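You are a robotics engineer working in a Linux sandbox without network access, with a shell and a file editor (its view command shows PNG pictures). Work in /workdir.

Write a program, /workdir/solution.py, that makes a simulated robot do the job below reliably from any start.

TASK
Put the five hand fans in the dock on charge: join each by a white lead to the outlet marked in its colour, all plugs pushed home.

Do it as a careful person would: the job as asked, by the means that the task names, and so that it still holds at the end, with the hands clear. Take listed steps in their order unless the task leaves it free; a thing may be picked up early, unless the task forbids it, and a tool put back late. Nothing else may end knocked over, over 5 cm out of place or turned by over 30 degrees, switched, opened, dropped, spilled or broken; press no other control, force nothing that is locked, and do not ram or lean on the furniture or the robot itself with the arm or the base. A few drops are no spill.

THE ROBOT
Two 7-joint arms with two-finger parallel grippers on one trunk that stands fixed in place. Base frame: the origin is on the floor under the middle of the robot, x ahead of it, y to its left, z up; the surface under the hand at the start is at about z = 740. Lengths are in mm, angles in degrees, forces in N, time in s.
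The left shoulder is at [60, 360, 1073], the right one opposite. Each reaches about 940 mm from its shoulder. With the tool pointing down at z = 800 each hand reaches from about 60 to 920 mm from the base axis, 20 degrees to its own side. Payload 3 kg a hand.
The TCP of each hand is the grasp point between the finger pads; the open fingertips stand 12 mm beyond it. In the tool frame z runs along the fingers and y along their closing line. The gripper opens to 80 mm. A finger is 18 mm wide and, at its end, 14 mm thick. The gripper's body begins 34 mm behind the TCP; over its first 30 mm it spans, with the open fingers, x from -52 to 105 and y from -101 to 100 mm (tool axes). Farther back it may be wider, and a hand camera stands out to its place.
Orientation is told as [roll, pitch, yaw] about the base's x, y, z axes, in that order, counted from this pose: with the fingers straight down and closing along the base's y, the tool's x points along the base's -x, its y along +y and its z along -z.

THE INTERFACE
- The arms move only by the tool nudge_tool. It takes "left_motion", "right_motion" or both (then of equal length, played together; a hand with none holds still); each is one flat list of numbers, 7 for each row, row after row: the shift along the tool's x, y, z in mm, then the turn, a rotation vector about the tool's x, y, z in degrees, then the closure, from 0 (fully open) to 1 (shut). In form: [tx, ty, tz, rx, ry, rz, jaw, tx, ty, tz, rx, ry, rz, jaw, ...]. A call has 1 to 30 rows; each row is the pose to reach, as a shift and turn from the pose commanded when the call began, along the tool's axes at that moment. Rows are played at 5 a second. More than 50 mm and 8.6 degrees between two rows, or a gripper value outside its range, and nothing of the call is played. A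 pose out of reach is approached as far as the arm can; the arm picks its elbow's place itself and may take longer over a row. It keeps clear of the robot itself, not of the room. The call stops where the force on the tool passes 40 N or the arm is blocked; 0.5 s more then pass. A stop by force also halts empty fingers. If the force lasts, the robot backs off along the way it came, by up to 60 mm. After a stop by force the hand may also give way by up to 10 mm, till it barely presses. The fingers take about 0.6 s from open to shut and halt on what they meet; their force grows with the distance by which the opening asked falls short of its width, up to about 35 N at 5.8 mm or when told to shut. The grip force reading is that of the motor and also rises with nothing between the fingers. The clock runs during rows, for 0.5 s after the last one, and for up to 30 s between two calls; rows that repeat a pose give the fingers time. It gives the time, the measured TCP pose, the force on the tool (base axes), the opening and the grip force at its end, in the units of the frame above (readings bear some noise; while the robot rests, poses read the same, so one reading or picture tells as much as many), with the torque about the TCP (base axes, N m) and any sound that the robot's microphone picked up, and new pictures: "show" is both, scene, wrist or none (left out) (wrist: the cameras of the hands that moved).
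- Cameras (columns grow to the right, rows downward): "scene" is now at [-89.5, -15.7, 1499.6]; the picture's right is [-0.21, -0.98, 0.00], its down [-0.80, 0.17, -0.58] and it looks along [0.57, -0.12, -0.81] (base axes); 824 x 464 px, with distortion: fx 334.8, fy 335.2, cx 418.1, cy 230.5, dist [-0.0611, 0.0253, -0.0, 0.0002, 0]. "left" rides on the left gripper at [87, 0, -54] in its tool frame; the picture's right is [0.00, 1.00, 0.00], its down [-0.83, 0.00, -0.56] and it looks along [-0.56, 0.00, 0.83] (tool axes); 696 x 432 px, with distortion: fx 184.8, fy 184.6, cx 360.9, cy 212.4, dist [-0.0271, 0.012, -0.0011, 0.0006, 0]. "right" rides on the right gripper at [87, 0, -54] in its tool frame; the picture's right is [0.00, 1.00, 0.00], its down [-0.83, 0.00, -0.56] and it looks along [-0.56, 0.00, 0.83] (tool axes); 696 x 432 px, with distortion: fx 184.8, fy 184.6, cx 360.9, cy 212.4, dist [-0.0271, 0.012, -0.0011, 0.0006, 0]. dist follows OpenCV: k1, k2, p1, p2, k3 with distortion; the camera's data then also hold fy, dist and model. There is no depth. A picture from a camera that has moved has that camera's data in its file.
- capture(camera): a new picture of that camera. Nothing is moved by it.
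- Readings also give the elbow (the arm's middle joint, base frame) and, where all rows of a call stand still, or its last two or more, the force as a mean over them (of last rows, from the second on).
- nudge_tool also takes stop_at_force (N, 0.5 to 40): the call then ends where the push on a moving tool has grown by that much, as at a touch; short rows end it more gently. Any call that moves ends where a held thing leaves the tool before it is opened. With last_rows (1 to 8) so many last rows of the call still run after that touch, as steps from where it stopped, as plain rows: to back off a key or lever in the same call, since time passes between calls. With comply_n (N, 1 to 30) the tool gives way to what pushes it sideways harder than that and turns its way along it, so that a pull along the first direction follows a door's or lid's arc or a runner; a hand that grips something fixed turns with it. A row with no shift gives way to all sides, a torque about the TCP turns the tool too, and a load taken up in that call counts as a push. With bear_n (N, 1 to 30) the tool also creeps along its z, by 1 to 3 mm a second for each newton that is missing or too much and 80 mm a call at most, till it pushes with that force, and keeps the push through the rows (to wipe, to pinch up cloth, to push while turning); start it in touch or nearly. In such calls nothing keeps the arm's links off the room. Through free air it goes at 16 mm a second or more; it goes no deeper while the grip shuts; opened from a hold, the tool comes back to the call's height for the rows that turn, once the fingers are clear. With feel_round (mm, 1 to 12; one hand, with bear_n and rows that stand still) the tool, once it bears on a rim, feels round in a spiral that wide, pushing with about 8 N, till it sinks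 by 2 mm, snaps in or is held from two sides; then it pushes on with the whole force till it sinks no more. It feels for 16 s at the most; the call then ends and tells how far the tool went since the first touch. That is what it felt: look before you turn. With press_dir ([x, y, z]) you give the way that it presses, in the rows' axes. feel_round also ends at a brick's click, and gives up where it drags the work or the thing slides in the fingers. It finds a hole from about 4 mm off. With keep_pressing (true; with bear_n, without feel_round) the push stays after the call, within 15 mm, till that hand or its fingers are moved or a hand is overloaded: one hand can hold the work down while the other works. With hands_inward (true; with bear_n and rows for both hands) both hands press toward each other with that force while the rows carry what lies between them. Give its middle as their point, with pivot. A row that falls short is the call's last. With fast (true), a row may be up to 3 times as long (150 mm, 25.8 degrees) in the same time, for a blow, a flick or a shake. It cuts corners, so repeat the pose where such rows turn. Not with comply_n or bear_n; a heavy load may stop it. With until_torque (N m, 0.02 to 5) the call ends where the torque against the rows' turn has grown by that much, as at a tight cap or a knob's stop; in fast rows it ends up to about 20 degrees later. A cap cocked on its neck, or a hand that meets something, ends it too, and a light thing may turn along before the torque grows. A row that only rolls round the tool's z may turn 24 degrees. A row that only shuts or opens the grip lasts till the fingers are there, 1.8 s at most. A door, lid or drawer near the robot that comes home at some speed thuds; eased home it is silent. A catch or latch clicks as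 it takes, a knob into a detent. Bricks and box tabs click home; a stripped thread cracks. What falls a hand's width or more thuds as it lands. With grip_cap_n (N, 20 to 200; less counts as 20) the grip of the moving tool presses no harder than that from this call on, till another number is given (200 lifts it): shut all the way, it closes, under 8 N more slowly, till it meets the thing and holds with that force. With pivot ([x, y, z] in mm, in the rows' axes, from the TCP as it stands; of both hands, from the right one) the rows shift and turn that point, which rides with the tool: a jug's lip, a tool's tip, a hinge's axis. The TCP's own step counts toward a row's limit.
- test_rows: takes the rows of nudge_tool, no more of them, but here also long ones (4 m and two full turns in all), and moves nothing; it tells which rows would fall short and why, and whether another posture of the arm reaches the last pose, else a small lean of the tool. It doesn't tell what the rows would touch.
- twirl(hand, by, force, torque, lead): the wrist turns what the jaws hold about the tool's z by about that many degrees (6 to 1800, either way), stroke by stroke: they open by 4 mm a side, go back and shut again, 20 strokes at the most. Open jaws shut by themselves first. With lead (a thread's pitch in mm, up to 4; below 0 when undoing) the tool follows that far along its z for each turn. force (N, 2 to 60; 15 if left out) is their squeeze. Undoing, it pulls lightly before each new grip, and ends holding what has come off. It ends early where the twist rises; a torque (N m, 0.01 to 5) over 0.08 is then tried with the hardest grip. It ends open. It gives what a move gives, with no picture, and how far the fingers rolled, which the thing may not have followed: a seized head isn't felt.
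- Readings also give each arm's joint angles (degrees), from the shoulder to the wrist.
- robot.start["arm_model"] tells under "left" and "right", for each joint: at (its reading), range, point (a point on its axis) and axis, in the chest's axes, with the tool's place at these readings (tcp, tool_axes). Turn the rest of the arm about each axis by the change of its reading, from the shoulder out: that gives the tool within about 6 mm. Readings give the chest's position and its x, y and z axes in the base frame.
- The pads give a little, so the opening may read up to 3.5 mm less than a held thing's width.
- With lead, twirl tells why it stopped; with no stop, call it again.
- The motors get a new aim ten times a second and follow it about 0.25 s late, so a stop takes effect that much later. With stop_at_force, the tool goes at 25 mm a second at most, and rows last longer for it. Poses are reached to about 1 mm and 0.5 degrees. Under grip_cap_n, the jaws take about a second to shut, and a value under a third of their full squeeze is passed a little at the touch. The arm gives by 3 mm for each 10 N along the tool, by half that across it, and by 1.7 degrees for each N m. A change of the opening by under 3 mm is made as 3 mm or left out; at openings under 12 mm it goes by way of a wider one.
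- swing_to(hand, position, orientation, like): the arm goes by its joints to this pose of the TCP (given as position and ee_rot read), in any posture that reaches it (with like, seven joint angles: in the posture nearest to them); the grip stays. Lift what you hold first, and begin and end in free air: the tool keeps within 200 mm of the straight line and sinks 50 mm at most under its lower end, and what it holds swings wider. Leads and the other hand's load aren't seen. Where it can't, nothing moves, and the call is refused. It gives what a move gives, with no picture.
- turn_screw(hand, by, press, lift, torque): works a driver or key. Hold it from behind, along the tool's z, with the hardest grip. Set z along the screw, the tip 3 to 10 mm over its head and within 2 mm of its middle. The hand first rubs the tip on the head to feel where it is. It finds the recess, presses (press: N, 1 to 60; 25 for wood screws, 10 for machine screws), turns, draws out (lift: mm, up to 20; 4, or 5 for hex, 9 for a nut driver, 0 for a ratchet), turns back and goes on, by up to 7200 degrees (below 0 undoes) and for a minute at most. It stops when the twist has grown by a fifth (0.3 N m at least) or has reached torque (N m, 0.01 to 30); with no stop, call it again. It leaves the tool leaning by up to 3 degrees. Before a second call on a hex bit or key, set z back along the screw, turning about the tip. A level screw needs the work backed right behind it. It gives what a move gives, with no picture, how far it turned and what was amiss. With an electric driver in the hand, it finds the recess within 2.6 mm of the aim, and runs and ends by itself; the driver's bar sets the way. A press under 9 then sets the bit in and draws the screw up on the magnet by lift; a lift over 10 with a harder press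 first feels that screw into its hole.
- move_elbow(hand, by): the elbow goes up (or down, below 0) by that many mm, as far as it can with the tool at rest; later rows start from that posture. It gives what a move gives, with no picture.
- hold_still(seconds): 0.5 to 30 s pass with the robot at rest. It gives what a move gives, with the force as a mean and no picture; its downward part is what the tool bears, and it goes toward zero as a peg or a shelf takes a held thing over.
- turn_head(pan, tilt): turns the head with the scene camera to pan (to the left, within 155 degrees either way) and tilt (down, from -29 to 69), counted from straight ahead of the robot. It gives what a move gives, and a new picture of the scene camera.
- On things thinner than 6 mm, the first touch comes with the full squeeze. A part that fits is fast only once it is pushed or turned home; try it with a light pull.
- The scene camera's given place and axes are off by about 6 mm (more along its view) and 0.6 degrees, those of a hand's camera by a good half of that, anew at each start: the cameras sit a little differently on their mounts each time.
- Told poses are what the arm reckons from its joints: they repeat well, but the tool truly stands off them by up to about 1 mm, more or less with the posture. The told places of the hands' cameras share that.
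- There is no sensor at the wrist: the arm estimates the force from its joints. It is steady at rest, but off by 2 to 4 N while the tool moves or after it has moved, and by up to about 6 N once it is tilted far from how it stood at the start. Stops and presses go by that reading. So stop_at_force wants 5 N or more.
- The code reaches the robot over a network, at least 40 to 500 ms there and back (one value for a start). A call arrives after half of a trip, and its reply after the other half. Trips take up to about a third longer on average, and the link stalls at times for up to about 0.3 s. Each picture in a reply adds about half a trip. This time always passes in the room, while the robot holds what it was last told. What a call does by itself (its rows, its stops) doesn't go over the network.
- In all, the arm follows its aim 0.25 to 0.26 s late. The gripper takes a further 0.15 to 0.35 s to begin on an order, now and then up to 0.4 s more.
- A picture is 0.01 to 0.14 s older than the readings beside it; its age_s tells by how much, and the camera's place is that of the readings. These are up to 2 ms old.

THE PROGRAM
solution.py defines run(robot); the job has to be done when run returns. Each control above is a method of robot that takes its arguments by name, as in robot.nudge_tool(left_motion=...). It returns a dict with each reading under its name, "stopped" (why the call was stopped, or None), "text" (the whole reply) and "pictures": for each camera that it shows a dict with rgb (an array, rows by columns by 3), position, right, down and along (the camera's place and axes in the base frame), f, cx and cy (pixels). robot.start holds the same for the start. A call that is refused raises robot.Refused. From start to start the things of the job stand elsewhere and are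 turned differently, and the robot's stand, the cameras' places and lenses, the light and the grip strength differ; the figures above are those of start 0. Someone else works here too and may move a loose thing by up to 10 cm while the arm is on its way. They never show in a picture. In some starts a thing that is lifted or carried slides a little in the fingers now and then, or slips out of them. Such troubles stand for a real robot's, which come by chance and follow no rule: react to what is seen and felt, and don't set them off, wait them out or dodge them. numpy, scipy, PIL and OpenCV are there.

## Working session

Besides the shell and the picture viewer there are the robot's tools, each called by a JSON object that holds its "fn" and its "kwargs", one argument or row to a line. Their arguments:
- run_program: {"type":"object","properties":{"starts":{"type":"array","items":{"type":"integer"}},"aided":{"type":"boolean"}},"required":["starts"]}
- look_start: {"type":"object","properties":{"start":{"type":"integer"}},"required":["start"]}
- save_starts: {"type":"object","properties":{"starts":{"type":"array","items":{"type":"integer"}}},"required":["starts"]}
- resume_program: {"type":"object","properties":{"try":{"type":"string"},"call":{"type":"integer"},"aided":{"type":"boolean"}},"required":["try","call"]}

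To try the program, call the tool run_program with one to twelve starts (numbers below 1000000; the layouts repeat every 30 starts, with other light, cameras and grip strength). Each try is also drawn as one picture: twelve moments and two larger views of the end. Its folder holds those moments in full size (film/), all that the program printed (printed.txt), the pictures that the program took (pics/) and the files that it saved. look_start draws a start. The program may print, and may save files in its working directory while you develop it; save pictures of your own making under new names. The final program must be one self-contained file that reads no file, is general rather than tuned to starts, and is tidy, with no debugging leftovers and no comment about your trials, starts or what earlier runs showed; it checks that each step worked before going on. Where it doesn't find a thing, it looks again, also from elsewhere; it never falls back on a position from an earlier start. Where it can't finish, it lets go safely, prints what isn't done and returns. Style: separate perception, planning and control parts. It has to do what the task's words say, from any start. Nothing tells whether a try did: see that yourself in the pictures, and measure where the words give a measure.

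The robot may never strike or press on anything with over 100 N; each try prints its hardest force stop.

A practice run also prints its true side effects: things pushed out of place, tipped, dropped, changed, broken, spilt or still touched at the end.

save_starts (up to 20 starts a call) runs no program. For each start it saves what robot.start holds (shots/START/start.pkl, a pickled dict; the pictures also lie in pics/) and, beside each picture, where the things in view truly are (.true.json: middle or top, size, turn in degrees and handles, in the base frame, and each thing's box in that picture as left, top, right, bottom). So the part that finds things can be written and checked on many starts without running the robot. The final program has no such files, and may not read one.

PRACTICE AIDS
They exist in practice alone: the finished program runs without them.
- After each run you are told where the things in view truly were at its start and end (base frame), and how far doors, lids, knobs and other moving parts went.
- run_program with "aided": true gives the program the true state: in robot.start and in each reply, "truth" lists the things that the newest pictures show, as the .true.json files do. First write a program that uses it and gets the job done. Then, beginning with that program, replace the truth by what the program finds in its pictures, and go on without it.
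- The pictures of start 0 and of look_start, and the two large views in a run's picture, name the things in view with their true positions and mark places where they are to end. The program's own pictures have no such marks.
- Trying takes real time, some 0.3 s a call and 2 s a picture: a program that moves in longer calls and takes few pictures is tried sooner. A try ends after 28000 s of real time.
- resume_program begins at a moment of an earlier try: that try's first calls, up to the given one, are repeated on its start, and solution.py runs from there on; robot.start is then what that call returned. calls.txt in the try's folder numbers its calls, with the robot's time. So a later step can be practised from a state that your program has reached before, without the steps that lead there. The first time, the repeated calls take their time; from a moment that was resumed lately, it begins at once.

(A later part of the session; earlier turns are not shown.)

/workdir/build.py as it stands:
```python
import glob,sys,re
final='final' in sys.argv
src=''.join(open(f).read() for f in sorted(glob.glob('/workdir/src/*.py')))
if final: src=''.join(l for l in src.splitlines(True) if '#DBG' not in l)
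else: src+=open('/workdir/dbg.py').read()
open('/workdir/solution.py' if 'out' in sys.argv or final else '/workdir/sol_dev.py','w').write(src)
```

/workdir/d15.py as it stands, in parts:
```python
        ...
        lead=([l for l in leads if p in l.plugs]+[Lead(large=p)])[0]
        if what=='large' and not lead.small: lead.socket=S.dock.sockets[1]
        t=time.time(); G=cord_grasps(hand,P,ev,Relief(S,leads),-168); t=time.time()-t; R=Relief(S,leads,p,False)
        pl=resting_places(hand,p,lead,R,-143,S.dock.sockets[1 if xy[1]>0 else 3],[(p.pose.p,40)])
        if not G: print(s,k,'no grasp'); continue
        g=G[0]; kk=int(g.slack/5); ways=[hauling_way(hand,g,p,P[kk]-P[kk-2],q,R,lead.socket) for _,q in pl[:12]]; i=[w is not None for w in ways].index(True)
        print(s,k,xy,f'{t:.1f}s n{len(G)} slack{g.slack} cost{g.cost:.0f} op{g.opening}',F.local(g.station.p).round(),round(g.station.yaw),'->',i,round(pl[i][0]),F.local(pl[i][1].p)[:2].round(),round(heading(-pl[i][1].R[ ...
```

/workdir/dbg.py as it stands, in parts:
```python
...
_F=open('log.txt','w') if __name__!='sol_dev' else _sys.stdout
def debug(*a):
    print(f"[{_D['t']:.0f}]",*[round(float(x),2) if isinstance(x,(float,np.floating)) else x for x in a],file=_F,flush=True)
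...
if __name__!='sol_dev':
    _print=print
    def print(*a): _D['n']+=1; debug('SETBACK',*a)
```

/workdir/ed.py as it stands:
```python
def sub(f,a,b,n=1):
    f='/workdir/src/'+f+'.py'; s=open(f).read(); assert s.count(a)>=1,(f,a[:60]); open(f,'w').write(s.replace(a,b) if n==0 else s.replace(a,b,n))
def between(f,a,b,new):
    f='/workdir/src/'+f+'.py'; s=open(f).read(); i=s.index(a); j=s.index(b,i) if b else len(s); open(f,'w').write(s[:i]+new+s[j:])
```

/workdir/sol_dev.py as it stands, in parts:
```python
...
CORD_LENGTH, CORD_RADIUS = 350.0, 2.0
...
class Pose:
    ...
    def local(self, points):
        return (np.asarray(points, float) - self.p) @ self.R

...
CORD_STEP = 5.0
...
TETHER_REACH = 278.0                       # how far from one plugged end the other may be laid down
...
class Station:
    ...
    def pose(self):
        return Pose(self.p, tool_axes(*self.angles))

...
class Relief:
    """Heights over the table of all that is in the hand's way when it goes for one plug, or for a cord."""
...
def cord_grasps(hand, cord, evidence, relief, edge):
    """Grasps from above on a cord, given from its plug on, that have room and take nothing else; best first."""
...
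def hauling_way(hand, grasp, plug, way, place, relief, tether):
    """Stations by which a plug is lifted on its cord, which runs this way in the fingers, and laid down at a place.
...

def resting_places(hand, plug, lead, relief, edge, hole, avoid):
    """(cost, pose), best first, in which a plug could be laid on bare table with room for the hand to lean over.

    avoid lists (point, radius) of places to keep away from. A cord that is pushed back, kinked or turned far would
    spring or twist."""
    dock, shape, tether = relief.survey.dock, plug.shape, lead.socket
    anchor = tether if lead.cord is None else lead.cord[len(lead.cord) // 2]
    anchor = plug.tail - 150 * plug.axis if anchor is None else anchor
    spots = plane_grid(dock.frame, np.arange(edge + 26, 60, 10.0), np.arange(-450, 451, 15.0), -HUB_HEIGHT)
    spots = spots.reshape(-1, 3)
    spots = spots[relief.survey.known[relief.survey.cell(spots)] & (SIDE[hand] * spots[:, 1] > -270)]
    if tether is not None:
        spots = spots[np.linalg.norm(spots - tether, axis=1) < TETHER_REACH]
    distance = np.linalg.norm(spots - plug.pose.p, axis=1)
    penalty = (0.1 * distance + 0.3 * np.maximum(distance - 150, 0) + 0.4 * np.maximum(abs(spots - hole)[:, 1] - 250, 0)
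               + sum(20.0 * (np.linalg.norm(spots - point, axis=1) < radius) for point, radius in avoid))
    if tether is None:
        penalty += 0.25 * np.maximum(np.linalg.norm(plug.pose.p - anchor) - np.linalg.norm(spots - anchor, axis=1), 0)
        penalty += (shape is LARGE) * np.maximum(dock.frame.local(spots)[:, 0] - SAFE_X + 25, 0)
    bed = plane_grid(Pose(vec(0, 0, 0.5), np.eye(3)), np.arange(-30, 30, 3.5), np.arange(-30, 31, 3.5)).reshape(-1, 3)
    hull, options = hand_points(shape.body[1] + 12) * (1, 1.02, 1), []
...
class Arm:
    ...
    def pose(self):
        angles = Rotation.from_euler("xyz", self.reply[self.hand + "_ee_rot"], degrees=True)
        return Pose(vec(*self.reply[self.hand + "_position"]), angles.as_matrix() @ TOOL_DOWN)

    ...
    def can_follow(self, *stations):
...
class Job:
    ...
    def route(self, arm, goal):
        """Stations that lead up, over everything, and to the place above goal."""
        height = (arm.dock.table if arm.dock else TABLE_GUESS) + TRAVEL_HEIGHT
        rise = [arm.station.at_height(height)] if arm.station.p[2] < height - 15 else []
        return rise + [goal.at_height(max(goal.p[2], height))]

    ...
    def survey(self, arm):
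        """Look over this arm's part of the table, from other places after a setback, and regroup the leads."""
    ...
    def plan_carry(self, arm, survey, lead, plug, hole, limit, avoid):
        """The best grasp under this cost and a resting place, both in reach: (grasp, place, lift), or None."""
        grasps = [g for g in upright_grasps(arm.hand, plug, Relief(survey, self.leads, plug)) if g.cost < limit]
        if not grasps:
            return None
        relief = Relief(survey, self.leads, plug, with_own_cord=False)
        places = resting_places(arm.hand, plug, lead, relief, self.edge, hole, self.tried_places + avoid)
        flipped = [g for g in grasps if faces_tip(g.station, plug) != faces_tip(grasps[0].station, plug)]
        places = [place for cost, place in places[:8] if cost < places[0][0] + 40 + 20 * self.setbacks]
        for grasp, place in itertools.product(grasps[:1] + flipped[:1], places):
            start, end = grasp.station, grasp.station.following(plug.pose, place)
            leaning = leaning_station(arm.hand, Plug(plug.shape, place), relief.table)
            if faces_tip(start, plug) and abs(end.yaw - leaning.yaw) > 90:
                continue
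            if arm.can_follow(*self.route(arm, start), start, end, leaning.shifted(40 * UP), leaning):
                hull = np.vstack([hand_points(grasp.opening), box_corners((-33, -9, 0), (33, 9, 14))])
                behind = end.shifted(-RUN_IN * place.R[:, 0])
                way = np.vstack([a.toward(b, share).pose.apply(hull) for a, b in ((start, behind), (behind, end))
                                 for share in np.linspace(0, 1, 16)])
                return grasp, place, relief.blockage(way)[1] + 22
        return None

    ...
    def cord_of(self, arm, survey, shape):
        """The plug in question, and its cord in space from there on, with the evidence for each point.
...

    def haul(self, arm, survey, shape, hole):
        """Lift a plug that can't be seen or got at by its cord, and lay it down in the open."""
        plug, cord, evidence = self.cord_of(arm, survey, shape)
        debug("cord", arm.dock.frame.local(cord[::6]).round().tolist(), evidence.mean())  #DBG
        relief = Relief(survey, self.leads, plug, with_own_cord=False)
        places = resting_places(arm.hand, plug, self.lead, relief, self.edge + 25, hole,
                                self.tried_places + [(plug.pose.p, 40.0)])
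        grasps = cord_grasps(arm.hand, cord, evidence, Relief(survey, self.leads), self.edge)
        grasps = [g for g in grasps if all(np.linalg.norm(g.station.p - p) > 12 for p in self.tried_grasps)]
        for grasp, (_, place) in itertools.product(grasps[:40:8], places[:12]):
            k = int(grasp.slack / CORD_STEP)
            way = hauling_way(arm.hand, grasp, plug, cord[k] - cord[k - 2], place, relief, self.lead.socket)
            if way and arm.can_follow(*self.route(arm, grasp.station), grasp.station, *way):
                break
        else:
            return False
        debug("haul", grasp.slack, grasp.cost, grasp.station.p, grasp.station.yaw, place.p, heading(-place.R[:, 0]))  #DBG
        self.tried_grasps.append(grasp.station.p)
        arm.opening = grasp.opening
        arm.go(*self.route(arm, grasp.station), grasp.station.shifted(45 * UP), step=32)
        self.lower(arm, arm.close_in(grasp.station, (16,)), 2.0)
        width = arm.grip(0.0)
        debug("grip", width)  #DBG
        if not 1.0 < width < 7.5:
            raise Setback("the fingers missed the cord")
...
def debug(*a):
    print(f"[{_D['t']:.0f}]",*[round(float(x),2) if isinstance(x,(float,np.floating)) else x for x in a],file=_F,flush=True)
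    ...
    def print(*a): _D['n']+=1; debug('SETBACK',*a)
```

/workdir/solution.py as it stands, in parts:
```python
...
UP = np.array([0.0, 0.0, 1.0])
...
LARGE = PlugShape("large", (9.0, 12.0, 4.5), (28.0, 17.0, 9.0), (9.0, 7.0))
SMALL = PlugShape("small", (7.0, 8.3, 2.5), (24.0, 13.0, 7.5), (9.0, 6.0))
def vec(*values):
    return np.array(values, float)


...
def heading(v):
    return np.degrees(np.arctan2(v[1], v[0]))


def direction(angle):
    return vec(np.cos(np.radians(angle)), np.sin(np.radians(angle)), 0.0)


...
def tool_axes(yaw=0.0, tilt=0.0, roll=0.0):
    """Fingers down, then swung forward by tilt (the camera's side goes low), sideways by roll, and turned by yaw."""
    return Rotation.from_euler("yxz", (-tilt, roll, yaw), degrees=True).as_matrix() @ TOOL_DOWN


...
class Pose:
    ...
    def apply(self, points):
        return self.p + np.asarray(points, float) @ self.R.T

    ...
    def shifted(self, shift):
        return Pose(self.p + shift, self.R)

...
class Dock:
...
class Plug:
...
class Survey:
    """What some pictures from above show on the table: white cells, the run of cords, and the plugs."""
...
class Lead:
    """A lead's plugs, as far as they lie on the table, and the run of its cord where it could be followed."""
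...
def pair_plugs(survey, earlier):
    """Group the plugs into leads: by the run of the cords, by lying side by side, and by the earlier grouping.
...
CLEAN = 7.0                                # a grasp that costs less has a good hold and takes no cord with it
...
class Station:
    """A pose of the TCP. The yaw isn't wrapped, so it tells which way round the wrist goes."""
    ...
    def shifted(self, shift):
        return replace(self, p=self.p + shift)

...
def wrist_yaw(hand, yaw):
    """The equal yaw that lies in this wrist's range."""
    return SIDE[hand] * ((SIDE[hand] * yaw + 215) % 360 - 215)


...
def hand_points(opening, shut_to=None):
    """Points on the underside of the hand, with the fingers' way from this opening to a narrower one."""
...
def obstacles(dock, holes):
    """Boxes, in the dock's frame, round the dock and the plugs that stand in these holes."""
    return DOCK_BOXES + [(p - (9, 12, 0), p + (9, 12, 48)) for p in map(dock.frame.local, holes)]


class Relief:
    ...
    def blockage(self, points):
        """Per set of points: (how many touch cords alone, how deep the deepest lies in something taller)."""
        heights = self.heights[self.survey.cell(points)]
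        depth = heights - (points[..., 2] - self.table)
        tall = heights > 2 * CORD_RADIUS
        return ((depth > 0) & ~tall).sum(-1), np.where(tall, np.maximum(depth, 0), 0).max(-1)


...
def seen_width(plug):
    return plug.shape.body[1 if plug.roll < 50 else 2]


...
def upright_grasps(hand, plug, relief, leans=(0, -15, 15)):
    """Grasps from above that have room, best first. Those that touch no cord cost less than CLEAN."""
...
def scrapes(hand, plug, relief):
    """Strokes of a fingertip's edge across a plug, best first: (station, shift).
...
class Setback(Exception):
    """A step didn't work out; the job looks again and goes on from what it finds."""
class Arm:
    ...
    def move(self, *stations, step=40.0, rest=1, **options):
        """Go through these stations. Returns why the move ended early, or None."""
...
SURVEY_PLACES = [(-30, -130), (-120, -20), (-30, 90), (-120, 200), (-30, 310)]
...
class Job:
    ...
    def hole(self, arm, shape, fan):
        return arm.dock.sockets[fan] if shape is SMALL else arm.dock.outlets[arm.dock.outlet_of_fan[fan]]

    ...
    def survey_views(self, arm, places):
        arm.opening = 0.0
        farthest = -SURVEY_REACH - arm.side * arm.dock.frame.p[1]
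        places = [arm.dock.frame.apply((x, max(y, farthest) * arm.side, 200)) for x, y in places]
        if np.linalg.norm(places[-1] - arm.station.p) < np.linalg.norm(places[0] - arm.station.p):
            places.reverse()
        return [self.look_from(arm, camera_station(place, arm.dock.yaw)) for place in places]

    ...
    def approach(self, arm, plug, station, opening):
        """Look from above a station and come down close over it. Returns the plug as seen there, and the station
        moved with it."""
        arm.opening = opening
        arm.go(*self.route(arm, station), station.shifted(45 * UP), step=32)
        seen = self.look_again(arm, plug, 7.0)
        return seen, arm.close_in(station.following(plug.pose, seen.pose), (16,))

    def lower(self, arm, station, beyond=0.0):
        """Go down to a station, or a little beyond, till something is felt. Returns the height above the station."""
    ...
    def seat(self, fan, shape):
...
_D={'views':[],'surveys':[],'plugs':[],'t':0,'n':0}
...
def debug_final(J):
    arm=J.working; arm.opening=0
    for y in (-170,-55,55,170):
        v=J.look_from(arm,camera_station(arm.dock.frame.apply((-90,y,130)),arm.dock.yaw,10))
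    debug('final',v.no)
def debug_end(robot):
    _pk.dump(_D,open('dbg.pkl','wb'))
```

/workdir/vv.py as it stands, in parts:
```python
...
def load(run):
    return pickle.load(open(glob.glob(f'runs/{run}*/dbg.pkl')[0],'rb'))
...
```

```bash
cd /workdir; cat > /tmp/e.py <<'E'
import sys; sys.path.insert(0,'/workdir')
from ed import *
sub('f_plan','def resting_places(hand, plug, lead, relief, edge, hole, avoid):','def resting_places(hand, plug, lead, relief, span, hole, avoid, reach=TETHER_REACH):')
sub('f_plan','''    avoid lists (point, radius) of places to keep away from. A cord that is pushed back, kinked or turned far would
    spring or twist."""''','''    span is the range of x in the dock's frame; avoid lists (point, radius) of places to keep away from. A cord that
    is pushed back, kinked or turned far would spring or twist."""''')
sub('f_plan','np.arange(edge + 26, 60, 10.0)','np.arange(*span, 10.0)')
sub('f_plan','axis=1) < TETHER_REACH]','axis=1) < reach]')
sub('h_job','places = resting_places(arm.hand, plug, lead, relief, self.edge, hole, self.tried_places + avoid)','places = resting_places(arm.hand, plug, lead, relief, (self.edge + 26, 60), hole, self.tried_places + avoid)')
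between('h_job','    def haul(self','        debug("haul"','''    def plan_haul(self, arm, survey, shape, hole):
        """A grasp on the cord near this plug, a resting place and the way there, all in reach; or None."""
        plug, cord, evidence = self.cord_of(arm, survey, shape)
        debug("cord", arm.dock.frame.local(cord[::6]).round().tolist(), evidence.mean())  #DBG
        relief = Relief(survey, self.leads, plug, with_own_cord=False)
        avoid = self.tried_places + [(other.pose.p, 55.0) for other in {plug, *survey.plugs}]
        grasps = cord_grasps(arm.hand, cord, evidence, Relief(survey, self.leads), self.edge)
        grasps = [g for g in grasps if all(np.linalg.norm(g.station.p - p) > 12 for p in self.tried_grasps)]
        for grasp in grasps[:40:8]:
            k = int(grasp.slack / CORD_STEP)
            for _, place in resting_places(arm.hand, plug, self.lead, relief, (self.edge + 45, -65), hole, avoid,
                                           CORD_LENGTH - 60 - grasp.slack)[:12]:
                way = hauling_way(arm.hand, grasp, plug, cord[k] - cord[k - 2], place, relief, self.lead.socket)
                if way and arm.can_follow(*self.route(arm, grasp.station), grasp.station, *way):
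                    return grasp, place, way
        return None

    def haul(self, arm, survey, shape, hole):
        """Lift a plug that can't be seen or got at by its cord, and lay it down in the open."""
        plan = self.plan_haul(arm, survey, shape, hole)
        if not plan:
            return False
        grasp, place, way = plan
''')
E
python3 /tmp/e.py; python3 build.py
python3 - <<'E'
s=open('/workdir/d15.py').read()
s=s.replace("        pl=resting_places(hand,p,lead,R,-143,S.dock.sockets[1 if xy[1]>0 else 3],[(p.pose.p,40)])\n        if not G: print(s,k,'no grasp'); continue\n","        if not G: print(s,k,'no grasp'); continue\n        pl=resting_places(hand,p,lead,R,(-123,-65),S.dock.sockets[1 if xy[1]>0 else 3],[(q.pose.p,55) for q in S.plugs],290-G[0].slack)\n")
s=s.replace("lead.socket=S.dock.sockets[1]","lead.socket=S.dock.sockets[1 if xy[1]>60 else 3 if xy[1]<-60 else 2]")
s=s.replace("i=[w is not None for w in ways].index(True)","i=([w is not None for w in ways]+[True]).index(True)\n        if i==len(ways): print(s,k,'no way',g.slack); continue")
open('/workdir/d15.py','w').write(s)
E
timeout 550 python3 d15.py 024 0 2 5 6 8 9 12 15 2>&1 | tail -20
```

```text
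0 7 [  12. -232.] 0.1s n534 slack55.0 cost7 op22 [  -1. -306.  -22.] 77 -> 0 15 [ -93. -225.] -75 [94, 94, 75, 42, 4]
0 21 [-96. 255.] 0.1s n720 slack15.0 cost2 op22 [-85. 289. -22.] 72 -> 0 9 [-103.  195.] 75 [54, 54, 43, 24, 4]
2 15 [ -73. -205.] 0.1s n570 slack60.0 cost7 op22 [ -88. -285.  -22.] 82 -> 0 14 [ -83. -135.] -75 [109, 109, 79, 44, 17]
5 4 [-16. 135.] 0.1s n102 slack60.0 cost15 op22 [ 59. 164. -11.] 47 -> 0 56 [-73. 225.] -30 [115, 115, 85, 48, 5]
6 6 no way 105.0
6 25 [-118.  163.] 0.1s n618 slack45.0 cost6 op22 [-123.  228.  -22.] -85 -> 0 12 [-93. 105.] 90 [85, 85, 68, 38, 5]
6 39 [-110. -215.] 0.1s n606 slack25.0 cost7 op13 [-123. -258.  -22.] 77 -> 0 12 [-123. -150.] -75 [75, 75, 51, 29, 18]
8 27 [ -43. -136.] 0.1s n266 slack25.0 cost6 op22 [  -7. -163.  -19.] -38 -> 0 30 [ -83. -210.] -30 [64, 64, 51, 28, 4]
9 4 [-37. 120.] 0.1s n246 slack110.0 cost11 op22 [-69.  -2. -22.] 48 -> 0 91 [-123.  300.] -60 [140, 140, 103, 58, 18]
9 20 [ -74. -241.] 0.0s n456 slack20.0 cost3 op22 [ -77. -200.  -22.] -89 -> 0 22 [-123. -180.] 75 [65, 65, 52, 29, 18]
9 46 [  13. -138.] 0.1s n328 slack30.0 cost8 op22 [  35. -179.   -4.] -71 -> 0 12 [ -73. -165.] -60 [79, 79, 55, 31, 4]
12 13 [  4. 171.] 0.1s n216 slack110.0 cost16 op22 [ 18. 220.  39.] 79 -> 0 10 [-73. 165.] 60 [130, 130, 104, 58, 5]
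12 18 no grasp
15 25 [-89. 139.] 0.1s n472 slack65.0 cost9 op22 [ -8. 161. -17.] 11 -> 0 10 [-123.  210.] 15 [105, 105, 84, 47, 5]
```

```bash
cd /workdir; grep -n "def plan_haul" -A 22 src/h_job.py | head -40; grep -n "scrape\|SETBACK\|survey 1[5-9]" runs/024_start9/log.txt | cut -c1-200 | head -30; wc -l runs/024_start9/calls.txt; head -5 runs/024_start9/calls.txt | cut -c1-200
```

```text
291:    def plan_haul(self, arm, survey, shape, hole):
292-        """A grasp on the cord near this plug, a resting place and the way there, all in reach; or None."""
293-        plug, cord, evidence = self.cord_of(arm, survey, shape)
294-        debug("cord", arm.dock.frame.local(cord[::6]).round().tolist(), evidence.mean())  #DBG
295-        relief = Relief(survey, self.leads, plug, with_own_cord=False)
296-        avoid = self.tried_places + [(other.pose.p, 55.0) for other in {plug, *survey.plugs}]
297-        grasps = cord_grasps(arm.hand, cord, evidence, Relief(survey, self.leads), self.edge)
298-        grasps = [g for g in grasps if all(np.linalg.norm(g.station.p - p) > 12 for p in self.tried_grasps)]
299-        for grasp in grasps[:40:8]:
300-            k = int(grasp.slack / CORD_STEP)
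301-            for _, place in resting_places(arm.hand, plug, self.lead, relief, (self.edge + 45, -65), hole, avoid,
302-                                           CORD_LENGTH - 60 - grasp.slack)[:12]:
303-                way = hauling_way(arm.hand, grasp, plug, cord[k] - cord[k - 2], place, relief, self.lead.socket)
304-                if way and arm.can_follow(*self.route(arm, grasp.station), grasp.station, *way):
305-                    return grasp, place, way
306-        return None
307-
308-    def haul(self, arm, survey, shape, hole):
309-        """Lift a plug that can't be seen or got at by its cord, and lay it down in the open."""
310-        plan = self.plan_haul(arm, survey, shape, hole)
311-        if not plan:
312-            return False
313-        grasp, place, way = plan
17:[111] SETBACK the right arm didn't get through
26:[149] SETBACK the right arm didn't get through
38:[203] SETBACK the small plug can't be got at
42:[229] SETBACK the small plug can't be got at
46:[252] SETBACK the small plug can't be got at
50:[278] SETBACK the small plug can't be got at
54:[301] SETBACK the small plug can't be got at
58:[330] SETBACK the small plug can't be got at
62:[356] SETBACK the small plug can't be got at
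66:[378] SETBACK the small plug can't be got at
70:[403] SETBACK the small plug can't be got at
74:[432] SETBACK the small plug can't be got at
78:[456] SETBACK the small plug can't be got at
81:[481] survey 15 [103, 104, 105, 106, 107] 10 plugs; 
99:[549] survey 16 [112, 113, 114, 115, 116] 9 plugs; s[462. 135. 748.] h171 r1 p-0 s0.61 FALSE
101:[549] SETBACK the large plug isn't in sight
103:[568] survey 17 [117, 118, 119, 120, 121] 9 plugs; l[460. 135. 748.] h171 r90 p-0 s0.47 e[-0.8 -0.5  0.1] tilt90
105:[568] scrape large [462.2 148.1 765.3] [81.4 10.   0. ] [ -2.1 -13.8  -0. ]
109:[602] survey 18 [123, 124, 125, 126, 127] 9 plugs; l[460. 124. 748.] h173 r90 p-0 s0.45 e[-0.3 -0.5  0.9] tilt90
111:[602] scrape large [461.1 137.4 765.4] [83.4 10.   0. ] [ -1.6 -13.9  -0. ]
115:[634] survey 19 [129, 130, 131, 132, 133] 9 plugs; l[459. 115. 749.] h-2 r90 p0 s0.59 e[ 1.2 -0.5 -0.4] tilt90
117:[634] scrape large [459.3 127.9 765.4] [87.7 10.   0. ] [ -0.6 -14.   -0. ]
123:[668] SETBACK the large plug can't be got at
127:[705] SETBACK the large plug isn't in sight
131:[727] SETBACK the large plug isn't in sight
135:[753] SETBACK the large plug isn't in sight
139:[779] scrape large [461.2  88.1 765.3] [-88.2  10.    0. ] [-0.4 14.  -0. ]
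145:[814] scrape large [460.9 121.6 765.4] [89.1 10.   0. ] [ -0.2 -14.   -0. ]
151:[857] scrape large [462.2  82.3 765.3] [-86.7  10.    0. ] [-0.8 14.  -0. ]
157:[893] scrape large [460.9  89.8 765.4] [-89.1  10.    0. ] [-0.2 14.  -0. ]
1119 runs/024_start9/calls.txt
1 2.8 s nudge_tool
2 3.9 s swing_to
3 5.5 s nudge_tool
4 6.3 s swing_to
5 7.4 s turn_head
```

```bash
cd /workdir; cat > /tmp/e.py <<'E'
import sys; sys.path.insert(0,'/workdir')
from ed import *
between('f_plan','def scrapes(hand','def resting_places','''def scrapes(hand, plug, relief):
    """Strokes of a fingertip's edge across a plug, best first: (station, shifts from it).

    They draw a flat plug out to where it can be grasped. They tip over one that stands on its edge, rising as its
    side does, so that the finger's friction doesn't hold it down."""
    on_edge, width = plug.roll > 50, seen_width(plug)
    top, options = 2 * plug.pose.p[2] - plug.lowest, []
    rise = plug.shape.body[1] / 2 * on_edge
    track = [(x, y, 0) for x in np.linspace(-0.4, 0.45, 10) * plug.shape.length for y in np.linspace(0, 1, 10)]
    for yaw, length in itertools.product(heading(plug.axis) + vec(90, -90), (rise + 8,) if on_edge else (14, 22, 30)):
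        shift, cost = -length * direction(yaw), 0.1 * length
        stroke = [rise * (UP - 1.1 * direction(yaw)), shift + rise * UP]
        swept = vec(*plug.pose.p[:2], relief.table + 1) + np.array(track) @ [
            direction(heading(plug.axis)), shift * (1 + (width / 2 + 3) / length), UP]
        cords, depth = relief.blockage(swept)
        if not on_edge:
            grasps = [upright_grasps(hand, Plug(plug.shape, plug.pose.shifted(shift * (1 + error / length))), relief,
                                     (0,)) for error in (-3, 1)]
            cost += np.mean([min([grasp.cost for grasp in some], default=np.inf) for some in grasps])
        if depth > 0 or cost > CLEAN + 3:
            continue
        for tilt, beyond, along in itertools.product((5, 0) if on_edge else (30, 24, 18), (2.0, 0.5, -1.0), (0, 7, -7)):
            edge = plug.pose.p + (width / 2 + beyond) * direction(yaw) + along * plug.axis
            edge[2] = top - (rise + 2.5 if on_edge else 3.2)
            start = Station(edge - tool_axes(yaw, tilt) @ (9, 0, 12), wrist_yaw(hand, yaw), tilt)
            hull = start.pose.apply(hand_points(3.0)) + np.linspace(0, 1, 4)[:, None, None] * stroke[-1]
            if relief.blockage(hull.reshape(-1, 3))[1] == 0 and not (on_edge and beyond < 0):
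                options.append((cost + 0.3 * cords - 1.5 * beyond + 0.15 * abs(along) - 0.05 * tilt
                                + 0.01 * abs(start.yaw), start, stroke))
    return [option[1:] for option in sorted(options, key=lambda option: option[0])]


''')
between('h_job','        for start, shift in scrapes','        return False\n\n    def cord_of','''        for start, stroke in scrapes(arm.hand, plug, relief)[:60:6]:
            if arm.can_follow(*self.route(arm, start), start, start.shifted(stroke[-1])):
                self.scrapes_in_a_row += 1
                debug("scrape", plug.shape.name, start.p, start.angles, stroke[-1])  #DBG
                if self.lower(arm, self.approach(arm, plug, start, 0.0)[1]) > 5.0:
                    raise Setback("the fingers met something above the plug")
                arm.move(*map(arm.station.shifted, stroke), step=3, stop_at_force=12.0)
                arm.move(arm.station.shifted(30 * UP - 0.2 * stroke[-1]), step=12, rest=0)
                plug.pose = plug.pose.shifted(stroke[-1] * (1, 1, 0))
                return True
''')
E
python3 /tmp/e.py; python3 build.py
cat > res.py <<'E'
# python3 res.py RUN k fan S|L x,y seated(e.g. S2,L2,S1) [all] -> solution.py that goes on before survey k; prints the call to resume from
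import sys,pickle,os,numpy as np
run,k,fan,shape,xy,seated=sys.argv[1:7]; k=int(k)
D=pickle.load(open(f'runs/{run}/dbg.pkl','rb')); os.system('python3 build.py out')
st={}
for s in D['surveys']:
    v=D['views'][s['views'][-1]]; st[v['hand']]=(v['mount'].tolist(),[np.array(a).tolist() for a in s['dock']])
v=D['views'][D['surveys'][k]['views'][0]]; t=v['t']
calls=[l.split() for l in open(f'runs/{run}/calls.txt')]
call=[c for c in calls if float(c[1])<=t+0.06 and c[3]=='nudge_tool'][-1]
open('solution.py','a').write(f'''

def run(robot):
    J=Job(robot)
    for h,(m,d) in {st}.items():
        a=J.arms[h]; a.mount=np.array(m); a.dock=Dock(Pose(np.array(d[0]),np.array(d[1])),np.array(d[2]),np.array(d[3]),d[4])
    arm=J.working=J.arms['{v['hand']}']; J.edge=-168.0; sh={{'S':SMALL,'L':LARGE}}; fan={fan}; shape=sh['{shape}']
    J.seated={{(sh[s[0]],int(s[1])) for s in '{seated}'.split(',') if len(s)==2}}
    try:
        S=Survey(J.survey_views(arm,SURVEY_PLACES),arm.dock,obstacles(arm.dock,[J.hole(arm,*key) for key in J.seated]))
        J.leads=pair_plugs(S,[]); at=arm.dock.frame.apply(({xy},-30))
        J.lead=min(J.leads,key=lambda l:min(np.linalg.norm(p.pose.p-at) for p in l.plugs))
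        if shape is LARGE:
            p=min(S.plugs,key=lambda p:np.linalg.norm(p.pose.p-at))
            J.lead=Lead(large=p if np.linalg.norm(p.pose.p-at)<25 else None,socket=arm.dock.sockets[fan]); J.leads=[l for l in J.leads if l.small]+[J.lead]
        ok=J.seat(fan,shape)
        debug_final(J); _print('ok',ok,'setbacks',_D['n'])
    finally: debug_end(robot)
''')
print('call',call)
E
python3 res.py 024_start9 17 3 L -37,120 S2,L2,S3; sed -n 1,104p runs/024_start9/log.txt | grep -n "FAN\|after\|leads" | cut -c1-170 | tail -8
```

```text
call ['325', '560.7', 's', 'nudge_tool']
69:[403]   leads [-93,207 -128,222 d7c] [-37,-153 -74,-151 d13c] [-2,191 -40,191 d13c] *[-37,119 -122,162 d18c] [-71,-242 -109,-240 d15c]
73:[432]   leads [-37,-152 -75,-150 d15c] [-93,209 -128,223 d7c] *[-38,121 -122,163 d17c] [-3,191 -41,192 d16c] [-72,-239 -109,-238 d20c]
77:[456]   leads [-37,-153 -75,-151 d13c] [-94,208 -128,223 d8c] *[-37,120 -122,163 d14c] [-3,192 -41,191 d15c] [-72,-239 -109,-238 d18c]
79:[471] FAN 1 -170.0
82:[481]   leads [-37,-153 -75,-150 d12c] [-94,208 -128,223 d7c] [-38,120 -122,163 d73c] *[-3,192 -41,191 d13c] [-72,-240 -110,-238 d18c]
97:[538] after 111
100:[549]   leads [-36,-153 -74,-150 d15c] [-94,209 -128,223 d8c] [-37,120 -123,163 d15c] [-71,-239 -109,-238 d16c] [-58,195 - d60] *[- - d60]
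104:[568]   leads [-36,-152 -74,-151 d11c] [-94,209 -129,223 d4c] [-37,120 -123,163 d19c] [-71,-240 -109,-239 d13c] *[- -60,195 d98]
```

```bash
cd /workdir; python3 res.py 024_start9 17 1 L -60,195 S1
```

```text
call ['325', '560.7', 's', 'nudge_tool']
```

{"fn": "resume_program", "kwargs": {
  "try": "024_start9",
  "call": 325,
  "aided": true
}}

```text
start 9: the program crashed; ended at 570 s after 10 calls; force stops 0; side effects: none; picture: runs/025_start9/film.png
truly, at the start (base frame, mm): white lead middle [500.0, 242.0, 743.0]; large plug middle [479.0, 133.0, 744.0], turned 179.0 degrees; small plug middle [517.0, 133.0, 744.0], turned -179.0 degrees; white lead middle [452.0, 257.0, 742.0]; large plug middle [392.0, 164.0, 744.0], turned 157.0 degrees; small plug middle [427.0, 149.0, 744.0], turned 159.0 degrees; white lead middle [409.0, -111.0, 742.0]; large plug middle [416.0, 0.0, 744.0], turned -14.0 degrees; small plug middle [453.0, -9.0, 744.0], turned -14.0 degrees; white lead middle [458.0, -322.0, 742.0]; large plug middle [444.0, -212.0, 744.0], turned -3.0 degrees; small plug middle [482.0, -214.0, 744.0], turned -3.0 degrees; white lead middle [426.0, -411.0, 743.0]; large plug middle [409.0, -301.0, 744.0], turned -1.0 degrees; small plug middle [447.0, -302.0, 744.0], turned -2.0 degrees; orange hand fan middle [647.0, -280.0, 769.0], turned -90.0 degrees
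truly, at the end (base frame, mm): white lead middle [616.0, 107.0, 783.0]; large plug middle [461.0, 135.0, 748.0], turned -112.0 degrees; small plug middle [638.0, 50.0, 794.0], turned 90.0 degrees; white lead middle [452.0, 257.0, 742.0]; large plug middle [392.0, 164.0, 744.0], turned 157.0 degrees; small plug middle [427.0, 149.0, 744.0], turned 159.0 degrees; white lead middle [427.0, -23.0, 742.0]; large plug middle [398.0, 103.0, 744.0], turned 13.0 degrees; small plug middle [483.0, 61.0, 744.0], turned -2.0 degrees; white lead middle [458.0, -322.0, 742.0]; large plug middle [444.0, -212.0, 744.0], turned -3.0 degrees; small plug middle [482.0, -214.0, 744.0], turned -3.0 degrees; white lead middle [426.0, -411.0, 743.0]; large plug middle [409.0, -301.0, 744.0], turned -1.0 degrees; small plug middle [447.0, -302.0, 744.0], turned -2.0 degrees; purple hand fan middle [647.0, -170.0, 769.0], turned -90.0 degrees
Traceback (most recent call last):
  File "solution.py", line 1943, in run
    ok=J.seat(fan,shape)
  File "solution.py", line 1825, in seat
    arm = self.take_over(self.hand_for(fan, shape, self.setbacks % 5 > 2))
  File "solution.py", line 1398, in take_over
    debug("joints", hand, vec(*arm.reply[hand + "_joint angles"]).round())  #DBG
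    ~~~~~^^^^^^^^^^^^^^^^^^^^^^^^^^^^^^^^^^^^^^^^^^^^^^^^^^^^^^^^^^^^^^^^^
  File "solution.py", line 1892, in debug
    print(f"[{_D['t']:.0f}]",*[round(float(x),2) if isinstance(x,(float,np.floating)) else x for x in a],file=_F,flush=True)
    ~~~~~^^^^^^^^^^^^^^^^^^^^^^^^^^^^^^^^^^^^^^^^^^^^^^^^^^^^^^^^^^^^^^^^^^^^^^^^^^^^^^^^^^^^^^^^^^^^^^^^^^^^^^^^^^^^^^^^^^^
TypeError: print() got an unexpected keyword argument 'file'
```

```bash
cd /workdir; python3 - <<'E'
s=open('dbg.py').read()
s=s.replace('''    print(f"[{_D['t']:.0f}]"''','''    _print(f"[{_D['t']:.0f}]"''').replace("def debug(*a):","_print=print\ndef debug(*a):").replace("    _print=print\n    def print","    def print")
open('dbg.py','w').write(s)
E
python3 res.py 024_start9 17 1 L -60,195 S1
```

```text
call ['325', '560.7', 's', 'nudge_tool']
```

{"fn": "resume_program", "kwargs": {
  "try": "024_start9",
  "call": 325,
  "aided": true
}}

```text
start 9: the program ran to its end; ended at 1056 s after 296 calls; force stops 1, the hardest at 40 N; side effects: none; picture: runs/026_start9/film.png
truly, at the start (base frame, mm): white lead middle [500.0, 242.0, 743.0]; large plug middle [479.0, 133.0, 744.0], turned 179.0 degrees; small plug middle [517.0, 133.0, 744.0], turned -179.0 degrees; white lead middle [452.0, 257.0, 742.0]; large plug middle [392.0, 164.0, 744.0], turned 157.0 degrees; small plug middle [427.0, 149.0, 744.0], turned 159.0 degrees; white lead middle [409.0, -111.0, 742.0]; large plug middle [416.0, 0.0, 744.0], turned -14.0 degrees; small plug middle [453.0, -9.0, 744.0], turned -14.0 degrees; white lead middle [458.0, -322.0, 742.0]; large plug middle [444.0, -212.0, 744.0], turned -3.0 degrees; small plug middle [482.0, -214.0, 744.0], turned -3.0 degrees; white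 lead middle [426.0, -411.0, 743.0]; large plug middle [409.0, -301.0, 744.0], turned -1.0 degrees; small plug middle [447.0, -302.0, 744.0], turned -2.0 degrees; orange hand fan middle [647.0, -280.0, 769.0], turned -90.0 degrees
truly, at the end (base frame, mm): white lead middle [595.0, 149.0, 781.0]; large plug middle [527.0, 301.0, 750.0], turned -134.0 degrees; small plug middle [638.0, 50.0, 794.0], turned 91.0 degrees; white lead middle [452.0, 255.0, 742.0]; large plug middle [392.0, 164.0, 744.0], turned 157.0 degrees; small plug middle [426.0, 146.0, 744.0], turned 157.0 degrees; white lead middle [427.0, -23.0, 742.0]; large plug middle [398.0, 103.0, 744.0], turned 13.0 degrees; small plug middle [483.0, 61.0, 744.0], turned -2.0 degrees; white lead middle [458.0, -322.0, 742.0]; large plug middle [444.0, -212.0, 744.0], turned -3.0 degrees; small plug middle [482.0, -214.0, 744.0], turned -3.0 degrees; white lead middle [426.0, -411.0, 743.0]; large plug middle [409.0, -301.0, 744.0], turned -1.0 degrees; small plug middle [447.0, -302.0, 744.0], turned -2.0 degrees; yellow hand fan middle [647.0, 160.0, 769.0], turned -91.0 degrees
ok False setbacks 2
```

```bash
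cd /workdir; cut -c1-190 runs/026_start9/log.txt | head -80
```

```text
[570] joints left [ 49.  56. -15.  61.  32.  94.  30.]
[587] survey 0 [5, 6, 7, 8, 9] 9 plugs; l[460. 135. 749.] h171 r90 p-0 s0.69 e[-0.5 -0.5  0.2] tilt90 / l[ 444. -301.  745.] h-97 r0 p-0 s0.48 FALSE
[587]   leads [-37,120 -122,163 d12c] [-36,-152 -74,-150 d13c] [-94,209 -128,223 d6c] *[- -60,195 d36] [- -109,-238 d60]
[587] scrape large [462.7 149.2 758.7] [81.2  5.   0. ] [ -2.5 -16.3   8.5]
[599] close 10 l[460. 135. 749.] h171 r90 p-0 s0.69 e[-0.5 -0.5  0.2] tilt90
[603] down 0.06 [ 0.  -0.5 -0.7]
[607] joints left [ 64.  23. -30. 143.  19.  21. 100.]
[619] survey 1 [11, 12, 13, 14, 15] 9 plugs; l[ 444. -301.  745.] h-97 r0 p-0 s0.46 FALSE / l[460. 120. 748.] h175 r90 p0 s0.45 e[-0.3 -0.5  0.8] tilt90
[619]   leads [-36,-152 -74,-150 d14c] [-94,209 -128,223 d8c] [-37,121 -123,163 d14c] *[- -60,180 d60] [- -109,-238 d60]
[619] scrape large [460.9 134.6 758.7] [85.2  5.   0. ] [ -1.4 -16.4   8.5]
[631] close 16 l[460. 120. 748.] h175 r90 p0 s0.45 e[-0.3 -0.5  0.8] tilt90
[636] down -0.24 [ 0.8 -1.   0.3]
[639] joints left [ 74.  26. -37. 140.  28.  24.  98.]
[651] survey 2 [17, 18, 19, 20, 21] 9 plugs; l[460. 105. 749.] h179 r90 p0 s0.63 e[-0.2 -0.5 -0.4] tilt90
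[651]   leads [-36,-153 -74,-150 d12c] [-37,120 -123,163 d14c] [-94,209 -128,223 d7c] [-71,-239 -109,-238 d25c] *[- -60,166 d42]
[651] scrape large [460.2 119.9 758.8] [88.6  5.   0. ] [ -0.4 -16.5   8.5]
[664] close 22 l[460. 105. 749.] h179 r90 p0 s0.63 e[-0.2 -0.5 -0.4] tilt90
[668] down -0.35 [-0.4 -0.8  0. ]
[672] joints left [ 83.  30. -43. 138.  37.  28.  97.]
[683] survey 3 [23, 24, 25, 26, 27] 9 plugs; l[461.  93. 748.] h-175 r90 p0 s0.63 e[-0.1 -0.5 -0.1] tilt90
[683]   leads [-36,-152 -74,-150 d12c] [-37,120 -123,163 d13c] [-94,209 -128,223 d9c] [-71,-239 -109,-238 d16c] *[- -59,153 d43]
[683] carry large 0.0 [460.9  93.1 755.2] [5.4 0.  0. ] [448.5 104.4 744. ] 60.0
[694] close 28 l[460.  93. 748.] h-174 r90 p0 s0.58 e[-1.2 -0.5  0.3] tilt90
[699] down 0.21 [-0.5  0.1 -0.4]
[700] grip 8.4
[705] down 3.26 [ 0.5 -0.1  0.4]
[708] joints left [ 82.  28. -42. 140.  47.  26.  60.]
[719] survey 4 [29, 30, 31, 32, 33] 9 plugs; l[446. 104. 748.] h-148 r90 p0 s0.67 e[-0.  -0.5 -0.2] tilt90 / l[ 444. -301.  745.] h-97 r0 p-0 s0.48 FALSE
[719]   leads [-36,-152 -74,-150 d11c] [-94,209 -128,223 d7c] [-37,121 -123,163 d15c] *[- -74,164 d40] [- -109,-238 d60]
[719] scrape large [453.5  92.  758.7] [-57.8   5.    0. ] [-8.8 14.   8.5]
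[730] close 34 l[446. 104. 748.] h-148 r90 p0 s0.67 e[-0.  -0.5 -0.2] tilt90
[734] down 0.08 [-0.2  0.6 -0.2]
[738] joints left [ 65.  22. -25. 143.  42.  15. -55.]
[749] survey 5 [35, 36, 37, 38, 39] 9 plugs; l[441. 121. 748.] h-166 r90 p0 s0.68 e[ 0.6 -0.5 -0.1] tilt90
[749]   leads [-36,-152 -74,-150 d12c] [-37,120 -123,163 d15c] [-94,209 -128,223 d7c] [-71,-239 -109,-238 d27c] *[- -80,181 d38]
[749] carry large 1.5 [450.2 123.7 755.2] [14.5  0.   0. ] [489.1 209.1 744. ] 60.0
[760] close 40 l[439. 121. 748.] h-166 r90 p0 s0.61 e[-1.4 -0.5  0.2] tilt90
[764] down 0.52 [ 1.4 -0.4  0.5]
[766] grip 8.4
[771] down 3.76 [ 0.6  0.5 -0.7]
[774] joints left [ 75.  32. -49. 140.  55.  29.  40.]
[785] survey 6 [41, 42, 43, 44, 45] 9 plugs; l[474. 217. 749.] h-163 r90 p0 s0.57 e[ 0.   0.5 -0.5] tilt90
[785]   leads [-36,-152 -74,-150 d14c] [-94,209 -128,223 d7c] [-37,121 -123,163 d14c] [-72,-239 -109,-238 d18c] *[- -47,278 d53]
[785] scrape large [469.8 231.3 758.8] [106.6   5.    0. ] [  4.7 -15.8   8.5]
[798] close 46 l[474. 217. 749.] h-163 r90 p0 s0.57 e[ 0.   0.5 -0.5] tilt90
[802] down 0.22 [ 0.1 -0.5  0.1]
[806] joints left [ 86.  36. -56. 142.  54.  33.  90.]
[818] survey 7 [47, 48, 49, 50, 51] 9 plugs; l[ 444. -302.  745.] h85 r0 p0 s0.48 FALSE / s[477. 207. 747.] h-168 r90 p0 s0.48 FALSE
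[818]   leads [-36,-152 -74,-150 d13c] [-94,209 -128,223 d6c] [-37,120 -123,163 d15c] *[- - d60] [- -109,-238 d60]
[818] SETBACK Trying again: the large plug isn't in sight.
[829] joints left [ 52.  60. -28.  51.  42. 103.  29.]
[838] survey 8 [52, 53, 54, 55, 56] 9 plugs; l[475. 204. 749.] h-164 r73 p0 s0.58 e[-0.4  0.7  0.7] tilt90
[838]   leads [-36,-153 -74,-151 d11c] [-38,121 -123,163 d20c] [-94,209 -129,223 d8c] [-71,-240 -109,-239 d21c] *[- -46,264 d87]
[856] cord [[-19.0, 272.0, -25.0], [6.0, 263.0, -21.0], [20.0, 238.0, -13.0], [36.0, 214.0, -4.0], [55.0, 191.0, -5.0]] 0.9
[856] haul 10.0 2.5 [506.7 212.3 752.6] 0.16 [428.1 209.5 744. ] -15.0
[864]    ! stopped in row 5 (left hand): the force on the tool passed its limit at 40 N (the readings are from after the stop); the commanded pose is now the mea
[864] down 0.72 [0.6 0.  0.2]
[865] grip 1.8
[876] after 62
[879] joints left [ 63.  21. -34. 148.  38.  18. -28.]
[889] survey 9 [63, 64, 65, 66, 67] 9 plugs; l[428. 213. 749.] h176 r85 p7 s0.61 e[0.3 1.6 0.1] tilt98
[889]   leads [-37,120 -123,163 d17c] [-36,-152 -74,-151 d13c] [-95,206 -129,223 d87] [-71,-240 -109,-239 d15c] *[- -93,273 d55]
[889] scrape large [427.  198.4 761.6] [-94.4   5.    0. ] [ 1.3 16.5  8.5]
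[902] close 68 l[428. 213. 749.] h176 r85 p7 s0.61 e[0.3 1.6 0.1] tilt98
[906] down -0.48 [ 1.2 -0.1 -0.4]
[910] joints left [  69.   18.  -38.  152.   54.   19. -114.]
[922] survey 10 [69, 70, 71, 72, 73] 9 plugs; l[429. 214. 750.] h175 r85 p6 s0.61 e[0.3 1.5 0.8] tilt98
[922]   leads [-36,-152 -74,-151 d12c] [-95,206 -129,223 d84] [-38,120 -123,163 d20c] [-71,-240 -109,-239 d16c] *[- -92,274 d47]
[922] scrape large [427.7 199.7 761.5] [-95.3   5.    0. ] [ 1.5 16.4  8.5]
[934] close 74 l[429. 214. 750.] h175 r85 p6 s0.61 e[0.3 1.5 0.8] tilt98
[938] down -0.3 [ 0.6 -0.7  0.6]
[942] joints left [  64.   17.  -35.  152.   51.   18. -114.]
[954] survey 11 [75, 76, 77, 78, 79] 9 plugs; l[430. 216. 749.] h174 r86 p6 s0.60 e[ 0.1  1.7 -0.1] tilt98 / l[ 444. -302.  745.] h83 r0 p-0 s0.44 FALSE
[954]   leads [-37,121 -123,163 d17c] [-36,-152 -74,-150 d15c] [-95,206 -129,223 d85] *[- -91,276 d48] [- -109,-239 d60]
[954] scrape large [428.3 201.6 761.2] [-96.4   5.    0. ] [ 1.8 16.4  8.5]
[966] close 80 l[430. 216. 749.] h174 r86 p6 s0.60 e[ 0.1  1.7 -0.1] tilt98
[970] down -0.39 [ 0.6 -0.3  1. ]
[974] joints left [  65.   17.  -36.  152.   52.   19. -116.]
[986] survey 12 [81, 82, 83, 84, 85] 9 plugs; l[432. 225. 748.] h163 r14 p5 s0.69 e[-0.8 -0.6  1.6] tilt97
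[986]   leads [-37,121 -123,163 d20c] [-36,-153 -74,-151 d13c] [-95,206 -129,224 d84] [-71,-240 -109,-239 d19c] *[- -89,285 d38]
```

```bash
cd /workdir; sed -n 81,140p runs/026_start9/log.txt | grep -v "leads\|joints" | cut -c1-170; for r in runs/02[1-4]_*; do [ -f $r/log.txt ] && grep -A7 "scrape .* \[[-0-9. ]*\] \[ *[-0-9.]* *\(10\|0\)\. " $r/log.txt | grep "close\|survey" | cut -c1-140 | sed "s/^/${r#runs/} /"; done | grep -v 024_start9 | head -40
```

```text
[998] close 86 l[432. 225. 748.] h164 r14 p5 s0.70 e[-1.3 -0.6  1.9] tilt97
[1002] down 1.04 [ 2.5 -0.3  0.6]
[1004] grip 8.6
[1004] SETBACK Trying again: the fingers didn't shut cleanly on the large plug.
[1019] survey 13 [87, 88, 89, 90, 91, 92] 9 plugs; l[431. 225. 749.] h166 r90 p0 s0.55 e[-1.1  1.4 -0.4] tilt97
[1019] carry large 0.75 [435.9 223.4 755.3] [-14.4   0.    0. ] [529.6 298.9 744. ] -0.0
[1032] close 93 l[431. 225. 749.] h166 r90 p0 s0.55 e[-1.1  1.4 -0.4] tilt97
[1036] down -0.75 [-0.9 -0.2  0.7]
[1037] grip 8.4
[1042] down 3.16 [0.4 0.5 0.8]
[1056] final 98
024_start15 [1161] close 197 s[431. 230. 744.] h-168 r0 p0 s0.79 e[-0.5 -0.   2.2] tilt90
024_start15 [1191] survey 29 [198, 199, 200, 201, 202, 203] 4 plugs; s[429. 228. 748.] h-169 r90 p0 s0.79 e[-2.  -1.5  1.7] tilt90 / l[430. 256. 750.] h
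024_start8 [148] close 30 s[ 295. -149.  747.] h-153 r90 p-0 s0.31 e[-0.6  2.4  0.6] tilt77
024_start8 [171] survey 3 [31, 32, 33, 34, 35] 11 plugs; s[ 295. -149.  747.] h-147 r90 p-0 s0.68 e[-0.1  2.4  0.9] tilt77 / s[ 380. -298.  747.] h-78 
024_start8 [183] close 36 s[ 295. -149.  747.] h-153 r90 p-0 s0.30 e[-0.6  2.4  0.8] tilt77
024_start8 [204] survey 4 [37, 38, 39, 40, 41, 42] 11 plugs; s[ 295. -149.  747.] h-148 r90 p-0 s0.71 e[-0.3  2.4  0.8] tilt77 / s[ 381. -298.  747.] h
024_start8 [215] close 43 s[ 295. -149.  747.] h-153 r90 p-0 s0.30 e[-0.4  2.4  0.7] tilt77
024_start8 [237] survey 5 [44, 45, 46, 47, 48, 49] 11 plugs; s[ 380. -295.  747.] h101 r90 p0 s0.73 FALSE / s[ 295. -148.  749.] h-148 r83 p-7 s0.58 e[
024_start8 [254] close 50 s[ 298. -150.  745.] h-158 r0 p-0 s0.58 e[ 1.5 -3.3  4.4] tilt77
024_start8 [272] survey 6 [51, 52, 53, 54, 55, 56] 12 plugs; s[ 380. -294.  747.] h-78 r90 p-0 s0.74 FALSE / s[ 295. -149.  747.] h-150 r90 p-0 s0.51 e
024_start8 [294] close 57 s[ 298. -151.  745.] h-159 r0 p0 s0.51 e[ 1.5 -3.7  4.4] tilt77
024_start8 [317] survey 7 [58, 59, 60, 61, 62, 63] 12 plugs; s[ 379. -293.  747.] h-79 r90 p-0 s0.73 FALSE / s[ 294. -138.  747.] h-157 r90 p-0 s0.51 e
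024_start8 [342] close 64 s[ 297. -142.  745.] h-167 r0 p-0 s0.53 e[ 1.3 -5.3  5.4] tilt77
024_start8 [360] survey 8 [65, 66, 67, 68, 69, 70] 12 plugs; s[ 381. -296.  747.] h104 r90 p-0 s0.72 FALSE / s[ 294. -137.  747.] h-154 r90 p-0 s0.49 e
024_start8 [378] close 71 s[ 297. -142.  745.] h-167 r0 p0 s0.54 e[ 1.8 -5.2  5.4] tilt77
024_start8 [396] survey 9 [72, 73, 74, 75, 76, 77] 12 plugs; s[ 380. -294.  747.] h-79 r90 p-0 s0.71 FALSE / s[ 294. -137.  749.] h-155 r84 p-8 s0.56 e
024_start8 [416] close 78 s[ 297. -141.  745.] h-166 r0 p-0 s0.57 e[ 1.8 -4.6  5.4] tilt77
024_start8 [439] survey 10 [79, 80, 81, 82, 83, 84] 11 plugs; s[ 294. -138.  748.] h-154 r89 p-13 s0.78 e[-0.7  1.5  1.5] tilt77 / s[ 381. -297.  741.]
024_start8 [454] close 85 s[ 296. -141.  744.] h-165 r0 p-0 s0.76 e[ 0.7 -4.6  6.2] tilt77
024_start8 [473] survey 11 [86, 87, 88, 89, 90, 91] 11 plugs; s[ 294. -138.  747.] h-154 r90 p-0 s0.67 e[-0.4  3.4  1.4] tilt77 / s[ 380. -296.  747.] 
024_start8 [486] close 92 s[ 296. -141.  744.] h-166 r0 p-0 s0.74 e[ 0.6 -4.6  6.2] tilt77
024_start8 [513] survey 12 [93, 94, 95, 96, 97, 98] 11 plugs; s[ 295. -129.  748.] h-158 r82 p-12 s0.76 e[-0.9  1.4  0.6] tilt75 / s[ 380. -295.  747.]
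024_start8 [525] close 99 s[ 296. -132.  744.] h-171 r0 p-0 s0.69 e[ 0.5 -4.5  6.2] tilt75
024_start8 [546] survey 13 [100, 101, 102, 103, 104, 105] 11 plugs; s[ 295. -129.  748.] h-158 r82 p-13 s0.75 e[-1.   1.4  0.5] tilt75 / s[ 381. -299. 
024_start8 [560] close 106 s[ 296. -133.  744.] h-171 r0 p-0 s0.68 e[ 0.4 -4.7  6.2] tilt75
024_start8 [581] survey 14 [107, 108, 109, 110, 111, 112] 11 plugs; s[ 295. -129.  749.] h-158 r84 p-13 s0.79 e[-0.9  0.7  0.7] tilt75 / s[ 381. -297. 
024_start8 [595] close 113 s[ 296. -133.  744.] h-171 r0 p-0 s0.65 e[ 0.2 -4.8  6.2] tilt75
024_start8 [614] survey 15 [114, 115, 116, 117, 118] 12 plugs; s[ 380. -293.  747.] h-79 r90 p-0 s0.72 FALSE / s[ 294. -128.  750.] h-161 r82 p-9 s0.61
```

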